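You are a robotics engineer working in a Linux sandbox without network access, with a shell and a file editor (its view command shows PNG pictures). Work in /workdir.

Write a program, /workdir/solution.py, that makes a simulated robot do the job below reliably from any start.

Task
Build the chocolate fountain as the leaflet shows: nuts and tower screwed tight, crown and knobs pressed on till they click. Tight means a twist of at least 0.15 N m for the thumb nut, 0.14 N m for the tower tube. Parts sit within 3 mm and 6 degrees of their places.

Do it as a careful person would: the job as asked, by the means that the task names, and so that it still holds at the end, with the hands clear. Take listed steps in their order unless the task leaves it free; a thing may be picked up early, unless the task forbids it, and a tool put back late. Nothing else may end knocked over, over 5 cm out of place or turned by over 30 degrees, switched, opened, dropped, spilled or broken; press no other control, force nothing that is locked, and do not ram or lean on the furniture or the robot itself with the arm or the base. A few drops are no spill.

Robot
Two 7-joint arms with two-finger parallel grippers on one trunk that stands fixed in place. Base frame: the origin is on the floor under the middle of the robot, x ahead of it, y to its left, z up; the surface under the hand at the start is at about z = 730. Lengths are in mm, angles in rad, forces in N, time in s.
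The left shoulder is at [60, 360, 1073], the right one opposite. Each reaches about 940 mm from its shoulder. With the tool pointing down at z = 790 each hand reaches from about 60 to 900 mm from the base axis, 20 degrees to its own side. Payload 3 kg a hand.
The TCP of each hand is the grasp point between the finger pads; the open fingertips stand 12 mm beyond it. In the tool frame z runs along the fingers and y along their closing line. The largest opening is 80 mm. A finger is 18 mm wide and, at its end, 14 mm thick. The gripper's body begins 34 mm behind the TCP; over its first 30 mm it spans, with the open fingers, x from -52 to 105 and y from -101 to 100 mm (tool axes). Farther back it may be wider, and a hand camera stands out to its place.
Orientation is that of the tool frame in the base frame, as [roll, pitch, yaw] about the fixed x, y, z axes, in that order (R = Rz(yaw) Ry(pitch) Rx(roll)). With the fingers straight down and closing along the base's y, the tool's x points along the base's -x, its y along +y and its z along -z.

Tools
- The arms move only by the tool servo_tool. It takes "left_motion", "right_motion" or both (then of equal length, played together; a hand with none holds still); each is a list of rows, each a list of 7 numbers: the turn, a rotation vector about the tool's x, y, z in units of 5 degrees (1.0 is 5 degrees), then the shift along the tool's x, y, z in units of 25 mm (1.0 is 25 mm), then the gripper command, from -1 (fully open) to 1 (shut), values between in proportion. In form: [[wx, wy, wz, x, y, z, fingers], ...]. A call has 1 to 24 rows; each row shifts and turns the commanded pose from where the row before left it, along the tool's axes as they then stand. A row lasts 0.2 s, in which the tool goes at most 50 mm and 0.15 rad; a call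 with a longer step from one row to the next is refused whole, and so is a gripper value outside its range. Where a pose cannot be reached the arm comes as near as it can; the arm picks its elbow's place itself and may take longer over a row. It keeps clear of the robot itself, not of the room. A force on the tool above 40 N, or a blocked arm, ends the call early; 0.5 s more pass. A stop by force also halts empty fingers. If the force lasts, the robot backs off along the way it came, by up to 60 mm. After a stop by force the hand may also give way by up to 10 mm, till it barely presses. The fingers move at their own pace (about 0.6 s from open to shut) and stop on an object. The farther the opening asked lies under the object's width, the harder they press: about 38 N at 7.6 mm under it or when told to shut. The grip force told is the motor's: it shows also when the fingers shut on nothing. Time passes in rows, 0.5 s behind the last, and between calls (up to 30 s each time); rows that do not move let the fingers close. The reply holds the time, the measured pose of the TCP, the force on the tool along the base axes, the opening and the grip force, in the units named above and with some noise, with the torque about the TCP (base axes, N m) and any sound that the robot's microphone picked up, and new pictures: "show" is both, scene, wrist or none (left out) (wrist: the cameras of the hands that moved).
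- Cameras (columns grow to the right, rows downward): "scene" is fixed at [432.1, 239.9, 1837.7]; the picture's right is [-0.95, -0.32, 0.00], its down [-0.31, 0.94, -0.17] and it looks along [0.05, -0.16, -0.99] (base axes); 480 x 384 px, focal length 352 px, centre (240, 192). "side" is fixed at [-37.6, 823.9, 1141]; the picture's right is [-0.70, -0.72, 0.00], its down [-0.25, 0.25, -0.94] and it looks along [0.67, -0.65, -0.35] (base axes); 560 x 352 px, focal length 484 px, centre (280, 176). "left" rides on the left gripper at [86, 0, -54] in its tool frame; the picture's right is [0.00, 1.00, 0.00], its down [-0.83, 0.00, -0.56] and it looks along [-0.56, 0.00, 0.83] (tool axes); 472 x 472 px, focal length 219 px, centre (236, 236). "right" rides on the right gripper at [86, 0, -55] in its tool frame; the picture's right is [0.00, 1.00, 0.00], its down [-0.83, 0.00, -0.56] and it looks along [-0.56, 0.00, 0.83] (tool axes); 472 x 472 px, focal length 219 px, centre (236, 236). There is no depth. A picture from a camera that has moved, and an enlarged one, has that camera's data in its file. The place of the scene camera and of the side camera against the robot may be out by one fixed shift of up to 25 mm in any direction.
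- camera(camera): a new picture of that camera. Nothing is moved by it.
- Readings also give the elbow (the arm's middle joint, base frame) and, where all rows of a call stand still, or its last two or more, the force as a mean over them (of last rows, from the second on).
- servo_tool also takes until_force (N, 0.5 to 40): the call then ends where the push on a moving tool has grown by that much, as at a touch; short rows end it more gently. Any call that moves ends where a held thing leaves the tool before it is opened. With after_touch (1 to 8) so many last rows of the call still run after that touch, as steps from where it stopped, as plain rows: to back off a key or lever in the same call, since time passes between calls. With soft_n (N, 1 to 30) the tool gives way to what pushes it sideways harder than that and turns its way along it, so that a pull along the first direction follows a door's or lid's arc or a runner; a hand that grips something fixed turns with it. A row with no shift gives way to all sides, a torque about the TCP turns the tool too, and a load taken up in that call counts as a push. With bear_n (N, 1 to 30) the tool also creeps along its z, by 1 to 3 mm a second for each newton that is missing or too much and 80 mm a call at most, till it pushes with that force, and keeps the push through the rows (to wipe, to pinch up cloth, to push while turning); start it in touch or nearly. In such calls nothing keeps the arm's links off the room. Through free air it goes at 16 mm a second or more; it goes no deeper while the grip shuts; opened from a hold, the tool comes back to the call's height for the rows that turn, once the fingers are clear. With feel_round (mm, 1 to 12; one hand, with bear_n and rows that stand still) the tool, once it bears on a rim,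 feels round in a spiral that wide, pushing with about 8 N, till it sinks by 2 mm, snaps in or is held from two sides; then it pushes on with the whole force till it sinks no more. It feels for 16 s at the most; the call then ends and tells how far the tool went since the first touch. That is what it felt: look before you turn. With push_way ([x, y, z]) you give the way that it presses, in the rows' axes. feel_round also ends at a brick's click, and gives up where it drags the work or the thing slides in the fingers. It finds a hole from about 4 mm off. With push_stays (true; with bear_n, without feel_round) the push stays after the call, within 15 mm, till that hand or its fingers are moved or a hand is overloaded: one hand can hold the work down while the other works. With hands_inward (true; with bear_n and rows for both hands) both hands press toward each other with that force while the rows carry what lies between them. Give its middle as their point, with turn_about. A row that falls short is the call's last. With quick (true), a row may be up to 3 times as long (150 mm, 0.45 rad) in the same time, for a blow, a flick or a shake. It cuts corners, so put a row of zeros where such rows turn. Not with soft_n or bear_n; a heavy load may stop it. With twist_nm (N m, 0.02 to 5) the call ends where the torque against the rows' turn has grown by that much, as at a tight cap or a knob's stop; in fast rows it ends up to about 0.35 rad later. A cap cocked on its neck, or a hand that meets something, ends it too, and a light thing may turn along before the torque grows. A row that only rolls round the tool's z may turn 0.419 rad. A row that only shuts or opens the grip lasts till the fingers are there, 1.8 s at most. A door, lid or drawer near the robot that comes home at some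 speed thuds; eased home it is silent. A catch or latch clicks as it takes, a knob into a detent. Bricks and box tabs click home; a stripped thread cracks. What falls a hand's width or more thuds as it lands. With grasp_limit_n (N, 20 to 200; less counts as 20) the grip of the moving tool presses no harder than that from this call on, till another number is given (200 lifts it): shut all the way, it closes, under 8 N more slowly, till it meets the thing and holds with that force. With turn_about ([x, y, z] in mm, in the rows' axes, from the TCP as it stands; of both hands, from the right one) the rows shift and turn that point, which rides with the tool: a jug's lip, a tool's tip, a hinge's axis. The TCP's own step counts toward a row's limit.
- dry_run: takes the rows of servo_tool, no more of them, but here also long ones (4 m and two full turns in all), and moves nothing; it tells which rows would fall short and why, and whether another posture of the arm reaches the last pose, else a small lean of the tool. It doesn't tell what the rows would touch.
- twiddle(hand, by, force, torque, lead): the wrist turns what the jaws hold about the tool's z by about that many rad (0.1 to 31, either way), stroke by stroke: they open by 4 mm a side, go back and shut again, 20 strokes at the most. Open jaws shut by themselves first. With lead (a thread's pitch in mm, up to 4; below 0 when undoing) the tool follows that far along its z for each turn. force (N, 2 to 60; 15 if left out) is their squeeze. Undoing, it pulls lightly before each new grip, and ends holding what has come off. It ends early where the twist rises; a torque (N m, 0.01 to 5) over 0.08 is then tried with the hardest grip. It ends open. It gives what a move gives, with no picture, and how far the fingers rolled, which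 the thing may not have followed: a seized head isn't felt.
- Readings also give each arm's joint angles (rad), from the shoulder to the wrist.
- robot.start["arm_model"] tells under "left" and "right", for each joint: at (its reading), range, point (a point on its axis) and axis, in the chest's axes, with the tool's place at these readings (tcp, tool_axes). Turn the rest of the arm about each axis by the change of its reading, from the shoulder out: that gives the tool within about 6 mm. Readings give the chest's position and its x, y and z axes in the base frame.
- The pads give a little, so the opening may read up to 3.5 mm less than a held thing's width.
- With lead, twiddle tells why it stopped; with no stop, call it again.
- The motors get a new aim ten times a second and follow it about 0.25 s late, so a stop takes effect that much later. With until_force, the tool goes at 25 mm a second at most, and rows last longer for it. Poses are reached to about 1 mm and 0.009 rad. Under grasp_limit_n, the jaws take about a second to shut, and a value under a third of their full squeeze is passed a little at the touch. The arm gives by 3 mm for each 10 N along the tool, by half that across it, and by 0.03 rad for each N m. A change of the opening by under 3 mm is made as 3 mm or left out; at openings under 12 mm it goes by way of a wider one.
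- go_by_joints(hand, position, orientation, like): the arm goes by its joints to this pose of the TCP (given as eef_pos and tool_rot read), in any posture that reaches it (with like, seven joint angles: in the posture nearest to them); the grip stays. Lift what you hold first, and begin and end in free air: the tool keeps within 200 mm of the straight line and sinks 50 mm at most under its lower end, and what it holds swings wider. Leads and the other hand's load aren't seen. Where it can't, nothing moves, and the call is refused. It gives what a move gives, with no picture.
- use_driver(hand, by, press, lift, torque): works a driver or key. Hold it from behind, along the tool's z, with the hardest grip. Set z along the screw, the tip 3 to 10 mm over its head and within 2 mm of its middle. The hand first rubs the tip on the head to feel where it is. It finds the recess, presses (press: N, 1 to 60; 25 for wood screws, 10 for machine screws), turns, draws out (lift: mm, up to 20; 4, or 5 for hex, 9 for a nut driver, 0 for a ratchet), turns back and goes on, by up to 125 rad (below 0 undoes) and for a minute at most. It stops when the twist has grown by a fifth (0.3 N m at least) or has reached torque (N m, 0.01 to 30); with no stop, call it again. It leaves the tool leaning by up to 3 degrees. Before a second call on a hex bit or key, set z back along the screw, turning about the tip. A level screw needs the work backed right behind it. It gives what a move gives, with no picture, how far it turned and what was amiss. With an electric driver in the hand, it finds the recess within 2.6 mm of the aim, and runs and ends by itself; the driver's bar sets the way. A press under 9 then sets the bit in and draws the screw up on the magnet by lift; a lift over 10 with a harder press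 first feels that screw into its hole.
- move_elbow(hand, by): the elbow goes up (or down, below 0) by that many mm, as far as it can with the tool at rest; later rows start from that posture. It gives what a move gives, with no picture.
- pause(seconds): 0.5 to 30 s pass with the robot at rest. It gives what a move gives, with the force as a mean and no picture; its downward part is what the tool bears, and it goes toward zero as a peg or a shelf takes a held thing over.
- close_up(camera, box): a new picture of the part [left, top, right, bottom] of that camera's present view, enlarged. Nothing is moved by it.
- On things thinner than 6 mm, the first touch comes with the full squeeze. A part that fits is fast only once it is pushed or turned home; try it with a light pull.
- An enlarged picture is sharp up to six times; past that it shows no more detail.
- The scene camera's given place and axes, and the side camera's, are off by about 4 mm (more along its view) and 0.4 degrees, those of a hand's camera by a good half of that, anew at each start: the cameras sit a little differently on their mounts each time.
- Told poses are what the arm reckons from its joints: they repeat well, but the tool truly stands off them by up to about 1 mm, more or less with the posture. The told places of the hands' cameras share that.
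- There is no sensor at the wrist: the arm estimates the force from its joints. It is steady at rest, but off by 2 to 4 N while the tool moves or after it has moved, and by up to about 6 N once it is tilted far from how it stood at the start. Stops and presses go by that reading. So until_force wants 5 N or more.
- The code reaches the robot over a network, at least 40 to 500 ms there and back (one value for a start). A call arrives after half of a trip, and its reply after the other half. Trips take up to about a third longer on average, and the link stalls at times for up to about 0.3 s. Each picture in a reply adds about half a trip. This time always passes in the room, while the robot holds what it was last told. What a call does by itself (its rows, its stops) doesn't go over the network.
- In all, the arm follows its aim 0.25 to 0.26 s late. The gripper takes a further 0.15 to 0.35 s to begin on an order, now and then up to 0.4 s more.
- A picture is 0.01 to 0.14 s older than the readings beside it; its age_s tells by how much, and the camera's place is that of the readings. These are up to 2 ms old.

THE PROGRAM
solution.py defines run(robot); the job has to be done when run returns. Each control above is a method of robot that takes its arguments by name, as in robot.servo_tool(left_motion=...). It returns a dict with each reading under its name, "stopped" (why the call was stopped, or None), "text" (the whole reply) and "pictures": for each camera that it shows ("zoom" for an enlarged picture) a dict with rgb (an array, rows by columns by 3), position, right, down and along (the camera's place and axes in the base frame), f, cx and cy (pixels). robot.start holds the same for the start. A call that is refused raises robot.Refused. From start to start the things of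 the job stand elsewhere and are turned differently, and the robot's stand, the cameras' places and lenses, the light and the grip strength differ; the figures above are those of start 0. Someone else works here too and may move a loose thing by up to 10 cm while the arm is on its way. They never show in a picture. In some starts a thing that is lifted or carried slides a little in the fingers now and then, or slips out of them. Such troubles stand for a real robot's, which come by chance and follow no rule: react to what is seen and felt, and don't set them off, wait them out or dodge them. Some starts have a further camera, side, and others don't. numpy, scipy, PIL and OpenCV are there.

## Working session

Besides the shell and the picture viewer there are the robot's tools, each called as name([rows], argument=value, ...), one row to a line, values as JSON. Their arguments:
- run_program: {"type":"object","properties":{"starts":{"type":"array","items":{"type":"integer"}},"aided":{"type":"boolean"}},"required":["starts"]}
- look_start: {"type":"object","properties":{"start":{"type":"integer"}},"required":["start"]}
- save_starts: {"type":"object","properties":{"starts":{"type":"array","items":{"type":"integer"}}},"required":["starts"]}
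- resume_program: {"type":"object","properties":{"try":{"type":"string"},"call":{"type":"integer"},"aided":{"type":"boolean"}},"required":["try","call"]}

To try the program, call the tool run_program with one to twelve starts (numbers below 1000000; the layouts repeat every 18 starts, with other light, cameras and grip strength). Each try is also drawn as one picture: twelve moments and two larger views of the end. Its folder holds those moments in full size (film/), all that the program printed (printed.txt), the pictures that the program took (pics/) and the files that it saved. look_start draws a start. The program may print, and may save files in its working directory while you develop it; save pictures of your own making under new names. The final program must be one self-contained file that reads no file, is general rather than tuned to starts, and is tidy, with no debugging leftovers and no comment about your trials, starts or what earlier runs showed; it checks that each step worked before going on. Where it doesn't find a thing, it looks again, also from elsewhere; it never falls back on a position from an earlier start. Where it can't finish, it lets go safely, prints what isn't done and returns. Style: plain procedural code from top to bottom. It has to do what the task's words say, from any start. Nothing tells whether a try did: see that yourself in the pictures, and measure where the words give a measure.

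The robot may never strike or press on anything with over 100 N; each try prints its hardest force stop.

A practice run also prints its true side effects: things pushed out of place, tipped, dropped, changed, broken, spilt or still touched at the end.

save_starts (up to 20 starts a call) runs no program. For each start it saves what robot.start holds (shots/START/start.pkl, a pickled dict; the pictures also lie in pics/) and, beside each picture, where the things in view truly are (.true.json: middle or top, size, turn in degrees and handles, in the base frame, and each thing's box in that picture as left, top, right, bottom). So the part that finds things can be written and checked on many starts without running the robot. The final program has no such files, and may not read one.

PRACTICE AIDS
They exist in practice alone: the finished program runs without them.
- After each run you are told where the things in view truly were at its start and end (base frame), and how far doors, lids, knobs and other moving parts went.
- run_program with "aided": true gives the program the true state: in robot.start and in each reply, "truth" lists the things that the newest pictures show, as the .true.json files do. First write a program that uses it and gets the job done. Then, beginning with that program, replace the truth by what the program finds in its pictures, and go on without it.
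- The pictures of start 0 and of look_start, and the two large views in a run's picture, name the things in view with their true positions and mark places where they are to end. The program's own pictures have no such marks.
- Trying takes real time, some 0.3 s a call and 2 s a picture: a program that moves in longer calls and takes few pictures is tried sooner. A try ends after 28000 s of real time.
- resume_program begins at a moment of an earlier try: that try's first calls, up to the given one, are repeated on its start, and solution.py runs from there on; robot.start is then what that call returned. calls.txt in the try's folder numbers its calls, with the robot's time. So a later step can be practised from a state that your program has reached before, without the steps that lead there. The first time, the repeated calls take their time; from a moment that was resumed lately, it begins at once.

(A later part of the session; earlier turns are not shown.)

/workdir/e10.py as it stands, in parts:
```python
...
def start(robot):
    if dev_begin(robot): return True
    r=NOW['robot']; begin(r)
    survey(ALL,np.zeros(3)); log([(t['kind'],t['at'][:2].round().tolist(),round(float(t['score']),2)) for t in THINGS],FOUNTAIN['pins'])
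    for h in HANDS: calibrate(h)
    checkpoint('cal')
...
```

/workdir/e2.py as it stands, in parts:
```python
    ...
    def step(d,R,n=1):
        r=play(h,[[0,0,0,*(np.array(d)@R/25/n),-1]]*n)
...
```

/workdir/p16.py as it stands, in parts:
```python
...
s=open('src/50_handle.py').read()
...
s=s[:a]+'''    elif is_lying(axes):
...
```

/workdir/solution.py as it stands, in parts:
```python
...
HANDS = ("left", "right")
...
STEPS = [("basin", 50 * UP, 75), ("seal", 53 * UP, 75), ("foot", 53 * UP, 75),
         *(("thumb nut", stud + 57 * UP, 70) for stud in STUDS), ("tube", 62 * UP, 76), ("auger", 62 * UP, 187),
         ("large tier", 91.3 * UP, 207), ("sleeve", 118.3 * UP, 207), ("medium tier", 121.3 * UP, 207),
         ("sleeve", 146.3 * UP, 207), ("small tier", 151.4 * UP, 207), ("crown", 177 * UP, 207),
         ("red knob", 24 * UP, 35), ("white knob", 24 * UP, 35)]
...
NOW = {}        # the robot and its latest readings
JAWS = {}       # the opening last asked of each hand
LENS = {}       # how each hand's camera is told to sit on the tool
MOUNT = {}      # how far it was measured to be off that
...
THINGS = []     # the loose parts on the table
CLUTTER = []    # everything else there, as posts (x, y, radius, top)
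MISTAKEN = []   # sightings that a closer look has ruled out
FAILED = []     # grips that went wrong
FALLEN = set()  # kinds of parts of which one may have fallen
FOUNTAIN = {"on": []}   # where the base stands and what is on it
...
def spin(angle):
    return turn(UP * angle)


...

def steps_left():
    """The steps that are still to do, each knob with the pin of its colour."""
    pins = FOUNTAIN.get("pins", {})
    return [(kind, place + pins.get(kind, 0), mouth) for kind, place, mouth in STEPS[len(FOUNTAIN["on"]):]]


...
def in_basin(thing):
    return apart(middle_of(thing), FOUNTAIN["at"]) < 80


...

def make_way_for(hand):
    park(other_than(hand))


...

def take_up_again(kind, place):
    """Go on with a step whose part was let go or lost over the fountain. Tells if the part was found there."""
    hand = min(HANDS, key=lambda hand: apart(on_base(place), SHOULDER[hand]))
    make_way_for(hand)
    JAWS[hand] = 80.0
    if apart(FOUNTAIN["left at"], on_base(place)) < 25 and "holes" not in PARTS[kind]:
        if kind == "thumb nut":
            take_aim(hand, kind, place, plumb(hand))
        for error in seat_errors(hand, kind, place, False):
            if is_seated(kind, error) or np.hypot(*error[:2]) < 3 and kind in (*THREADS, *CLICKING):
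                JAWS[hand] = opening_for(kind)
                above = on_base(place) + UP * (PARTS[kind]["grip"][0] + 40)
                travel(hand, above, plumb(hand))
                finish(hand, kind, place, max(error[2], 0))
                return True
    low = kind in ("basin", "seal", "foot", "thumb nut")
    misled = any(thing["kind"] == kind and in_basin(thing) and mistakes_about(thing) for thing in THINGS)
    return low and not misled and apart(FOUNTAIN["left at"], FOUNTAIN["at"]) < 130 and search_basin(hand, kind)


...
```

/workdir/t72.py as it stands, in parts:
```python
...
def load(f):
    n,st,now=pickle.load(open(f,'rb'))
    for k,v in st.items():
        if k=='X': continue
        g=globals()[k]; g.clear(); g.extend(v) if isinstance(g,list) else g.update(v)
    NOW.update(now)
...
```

View /workdir/v.png

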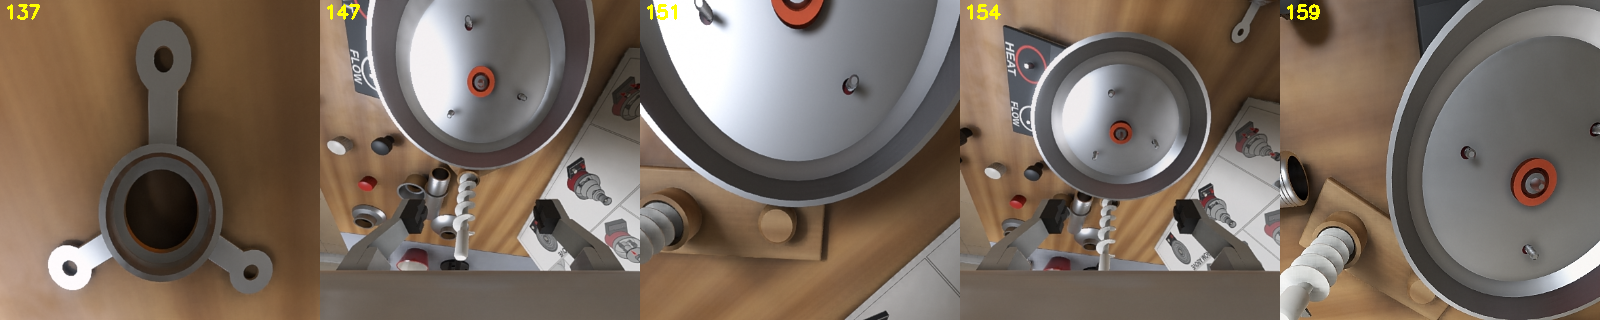

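```bash
cd /workdir; python3 - <<'E'
import pickle,numpy as np
src=open('final_062.py').read(); g={}; exec(src,g)
class R: start=pickle.load(open('shots/512/start.pkl','rb'))
g['begin'](R)
tail='''
import pickle as _pk
_LENS=_pk.loads(%r)
def begin(robot):
    NOW.update(robot.start, robot=robot, sounds="")
    LENS.update(_LENS)
    for hand in HANDS: MOUNT[hand], JAWS[hand] = np.zeros(6), float(NOW[hand+"_opening"])
    at=np.array([610.,55,730])
    FOUNTAIN.update({"at":at,"home":at,"axes":spin(-0.03),"on":[s[:2] for s in STEPS[:2]],"left at":np.array([660.,140,850])})
    FALLEN.add("foot")
    for k,x,y,z in [("large tier",731,399,730),("sleeve",369,182,730),("sleeve",467,427,730),("medium tier",626,-290,730),("small tier",435,-294,730),("thumb nut",351,-98,730),("thumb nut",383,-35,730),("thumb nut",492,-72,730),("crown",539,-156,730),("red knob",450,-176,730),("auger",629,-84,742)]:
        THINGS.append({"kind":k,"at":np.array([x,y,z],float),"axes":np.eye(3),"score":1.0})
_fit,_sb,_sv=fit,search_basin,survey
def search_basin(h,k):
    r=_sb(h,k); print("search_basin",r,[(t["at"].round(),round(t["score"],2)) for t in THINGS if in_basin(t)],NOW["t"],flush=True); return r
def survey(w,s):
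    _sv(w,s); print("survey",[(t["kind"],t["at"].round().tolist()) for t in THINGS],NOW["t"],flush=True)
def fit(*step):
    if NOW["t"]>640: raise RuntimeError("dev stop (time)")
    _fit(*step); print("fitted",step[0],NOW["t"],flush=True); raise RuntimeError("dev stop")
''' % pickle.dumps(g['LENS'])
open('solution.py','w').write(src+tail); compile(src+tail,'s','exec')
E
```

```text
(no output)
```

resume_program(try="061_start512", call=121)

```text
start 512: the program ran to its end; ended at 943 s after 74 calls; force stops 0; side effects: none; picture: runs/063_start512/film.png
truly, at the start (base frame, mm): fountain base middle [579.0, 56.0, 767.0], turned -92.0 degrees; fountain basin middle [508.0, 251.0, 746.0], turned -91.0 degrees; shaft seal middle [637.0, 216.0, 734.0], turned 12.0 degrees; tower foot middle [726.0, 258.0, 741.0], turned -17.0 degrees; auger middle [701.0, -157.0, 814.0], turned -88.0 degrees; large tier middle [731.0, 399.0, 743.0], turned -97.0 degrees; spacer sleeve middle [369.0, 182.0, 737.0], turned -12.0 degrees; medium tier middle [626.0, -290.0, 742.0], turned -88.0 degrees; spacer sleeve middle [467.0, 427.0, 737.0], turned -178.0 degrees; small tier middle [435.0, -294.0, 741.0], turned 115.0 degrees; thumb nut middle [351.0, -98.0, 745.0], turned 17.0 degrees; thumb nut middle [383.0, -35.0, 745.0], turned 126.0 degrees; thumb nut middle [492.0, -72.0, 745.0], turned -111.0 degrees; tower tube middle [635.0, -173.0, 750.0], turned 169.0 degrees; crown middle [560.0, -160.0, 745.0], turned 92.0 degrees; heat knob middle [450.0, -176.0, 739.0], turned 94.0 degrees
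truly, at the end (base frame, mm): fountain base middle [579.0, 56.0, 767.0], turned -92.0 degrees; fountain basin middle [610.0, 54.0, 796.0], turned -91.0 degrees; shaft seal middle [610.0, 56.0, 787.0], turned 26.0 degrees; tower foot middle [710.0, 216.0, 741.0], turned -179.0 degrees; auger middle [629.0, -84.0, 814.0], turned -136.0 degrees; large tier middle [731.0, 399.0, 743.0], turned -97.0 degrees; spacer sleeve middle [369.0, 182.0, 737.0], turned -12.0 degrees; medium tier middle [626.0, -290.0, 742.0], turned -88.0 degrees; spacer sleeve middle [467.0, 427.0, 737.0], turned -178.0 degrees; small tier middle [435.0, -294.0, 741.0], turned 115.0 degrees; thumb nut middle [351.0, -98.0, 745.0], turned 17.0 degrees; thumb nut middle [383.0, -35.0, 745.0], turned 126.0 degrees; thumb nut middle [492.0, -72.0, 745.0], turned -111.0 degrees; tower tube middle [580.0, -163.0, 750.0], turned 14.0 degrees; crown middle [539.0, -156.0, 745.0], turned 102.0 degrees; heat knob middle [450.0, -176.0, 739.0], turned 94.0 degrees
search_basin True [(array([673.,  11., 826.]), 0.59)] 271.2
-1.0025 is not a number from -1 to 1
search_basin True [(array([585.,  -9., 826.]), 0.57)] 325.8
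-1.0025 is not a number from -1 to 1
search_basin True [(array([625.,  -1., 813.]), 0.5)] 364.6
-1.0025 is not a number from -1 to 1
search_basin True [(array([567.,  -7., 824.]), 0.6)] 404.1
-1.0025 is not a number from -1 to 1
search_basin True [(array([649., -12., 823.]), 0.64)] 477.8
-1.0025 is not a number from -1 to 1
search_basin True [(array([609., -12., 828.]), 0.62)] 517.0
-1.0025 is not a number from -1 to 1
search_basin True [(array([673.,  11., 823.]), 0.59)] 556.3
-1.0025 is not a number from -1 to 1
search_basin True [(array([626., -12., 827.]), 0.65)] 595.8
-1.0025 is not a number from -1 to 1
search_basin True [(array([567.,  -8., 822.]), 0.61)] 640.7
-1.0025 is not a number from -1 to 1
search_basin True [(array([676.,  95., 824.]), 0.57)] 713.6
-1.0025 is not a number from -1 to 1
search_basin True [(array([671.,   9., 823.]), 0.65)] 752.6
-1.0025 is not a number from -1 to 1
search_basin True [(array([586., -10., 827.]), 0.59)] 791.5
-1.0025 is not a number from -1 to 1
search_basin True [(array([568.,  -9., 825.]), 0.58)] 830.3
-1.0025 is not a number from -1 to 1
search_basin True [(array([668.,  11., 824.]), 0.57)] 869.6
-1.0025 is not a number from -1 to 1
search_basin True [(array([564.,  -6., 823.]), 0.55)] 908.3
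-1.0025 is not a number from -1 to 1
Not fitted: foot, thumb nut, thumb nut, thumb nut, tube, auger, large tier, sleeve, medium tier, sleeve, small tier, crown, red knob, white knob
```

```bash
cd /workdir; cp final_062.py solution.py; timeout 40 python3 - <<'E'
import numpy as np,cv2,glob
g={}; exec(open('solution.py').read(),g)
at=np.array([610.,55,730]); g['FOUNTAIN'].update({"at":at,"axes":np.eye(3),"on":[s[:2] for s in g['STEPS'][:2]],"left at":np.array([660.,140,850])})
g['make_way_for']=lambda h:None; g['search_basin']=lambda h,k:'searched'
step=g['steps_left']()[0][:2]
print('first time:',g['take_up_again'](*step))
t={"kind":"foot","at":np.array([673.,11,826]),"axes":np.eye(3),"score":.6}; g['THINGS'].append(t)
print('sighting not refuted:',g['take_up_again'](*step))
g['MISTAKEN'].append(("foot",t["at"])); print('sighting refuted (False = survey):',g['take_up_again'](*step))
g['THINGS'].clear(); print('after a survey that found nothing:',g['take_up_again'](*step))
ims=[]
for s in (510,511,513,514,515,516,517,518,519):
    im=cv2.imread(sorted(glob.glob(f'runs/061_start{s}/film/*'))[-1]); h,w=im.shape[:2]
    im=cv2.resize(im[int(.15*h):int(.65*h),int(.28*w):int(.68*w)],(340,340),interpolation=cv2.INTER_CUBIC); cv2.putText(im,str(s),(4,20),0,.7,(0,255,255),2); ims.append(im)
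cv2.imwrite('v.png',np.vstack([np.hstack(ims[k:k+3]) for k in (0,3,6)]))
E
diff final_061.py solution.py; tail -n 3 solution.py
```

```text
first time: searched
sighting not refuted: searched
sighting refuted (False = survey): False
after a survey that found nothing: searched
1822c1822,1823
<     return low and apart(FOUNTAIN["left at"], FOUNTAIN["at"]) < 130 and search_basin(hand, kind)
---
>     misled = any(thing["kind"] == kind and in_basin(thing) and mistakes_about(thing) for thing in THINGS)
>     return low and not misled and apart(FOUNTAIN["left at"], FOUNTAIN["at"]) < 130 and search_basin(hand, kind)
            print("The fountain is built.")
            return
    print("Not fitted:", ", ".join(kind for kind, _, _ in steps_left()))
```

View /workdir/v.png

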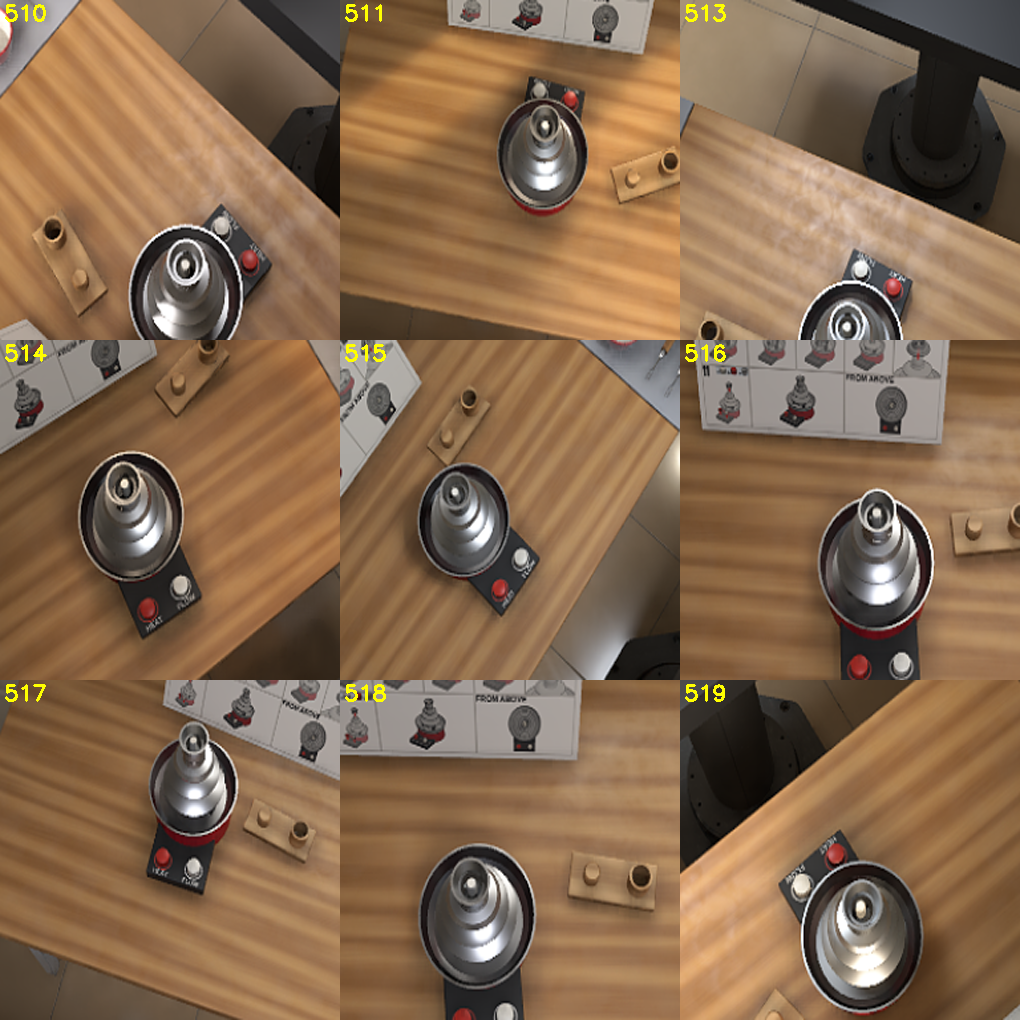

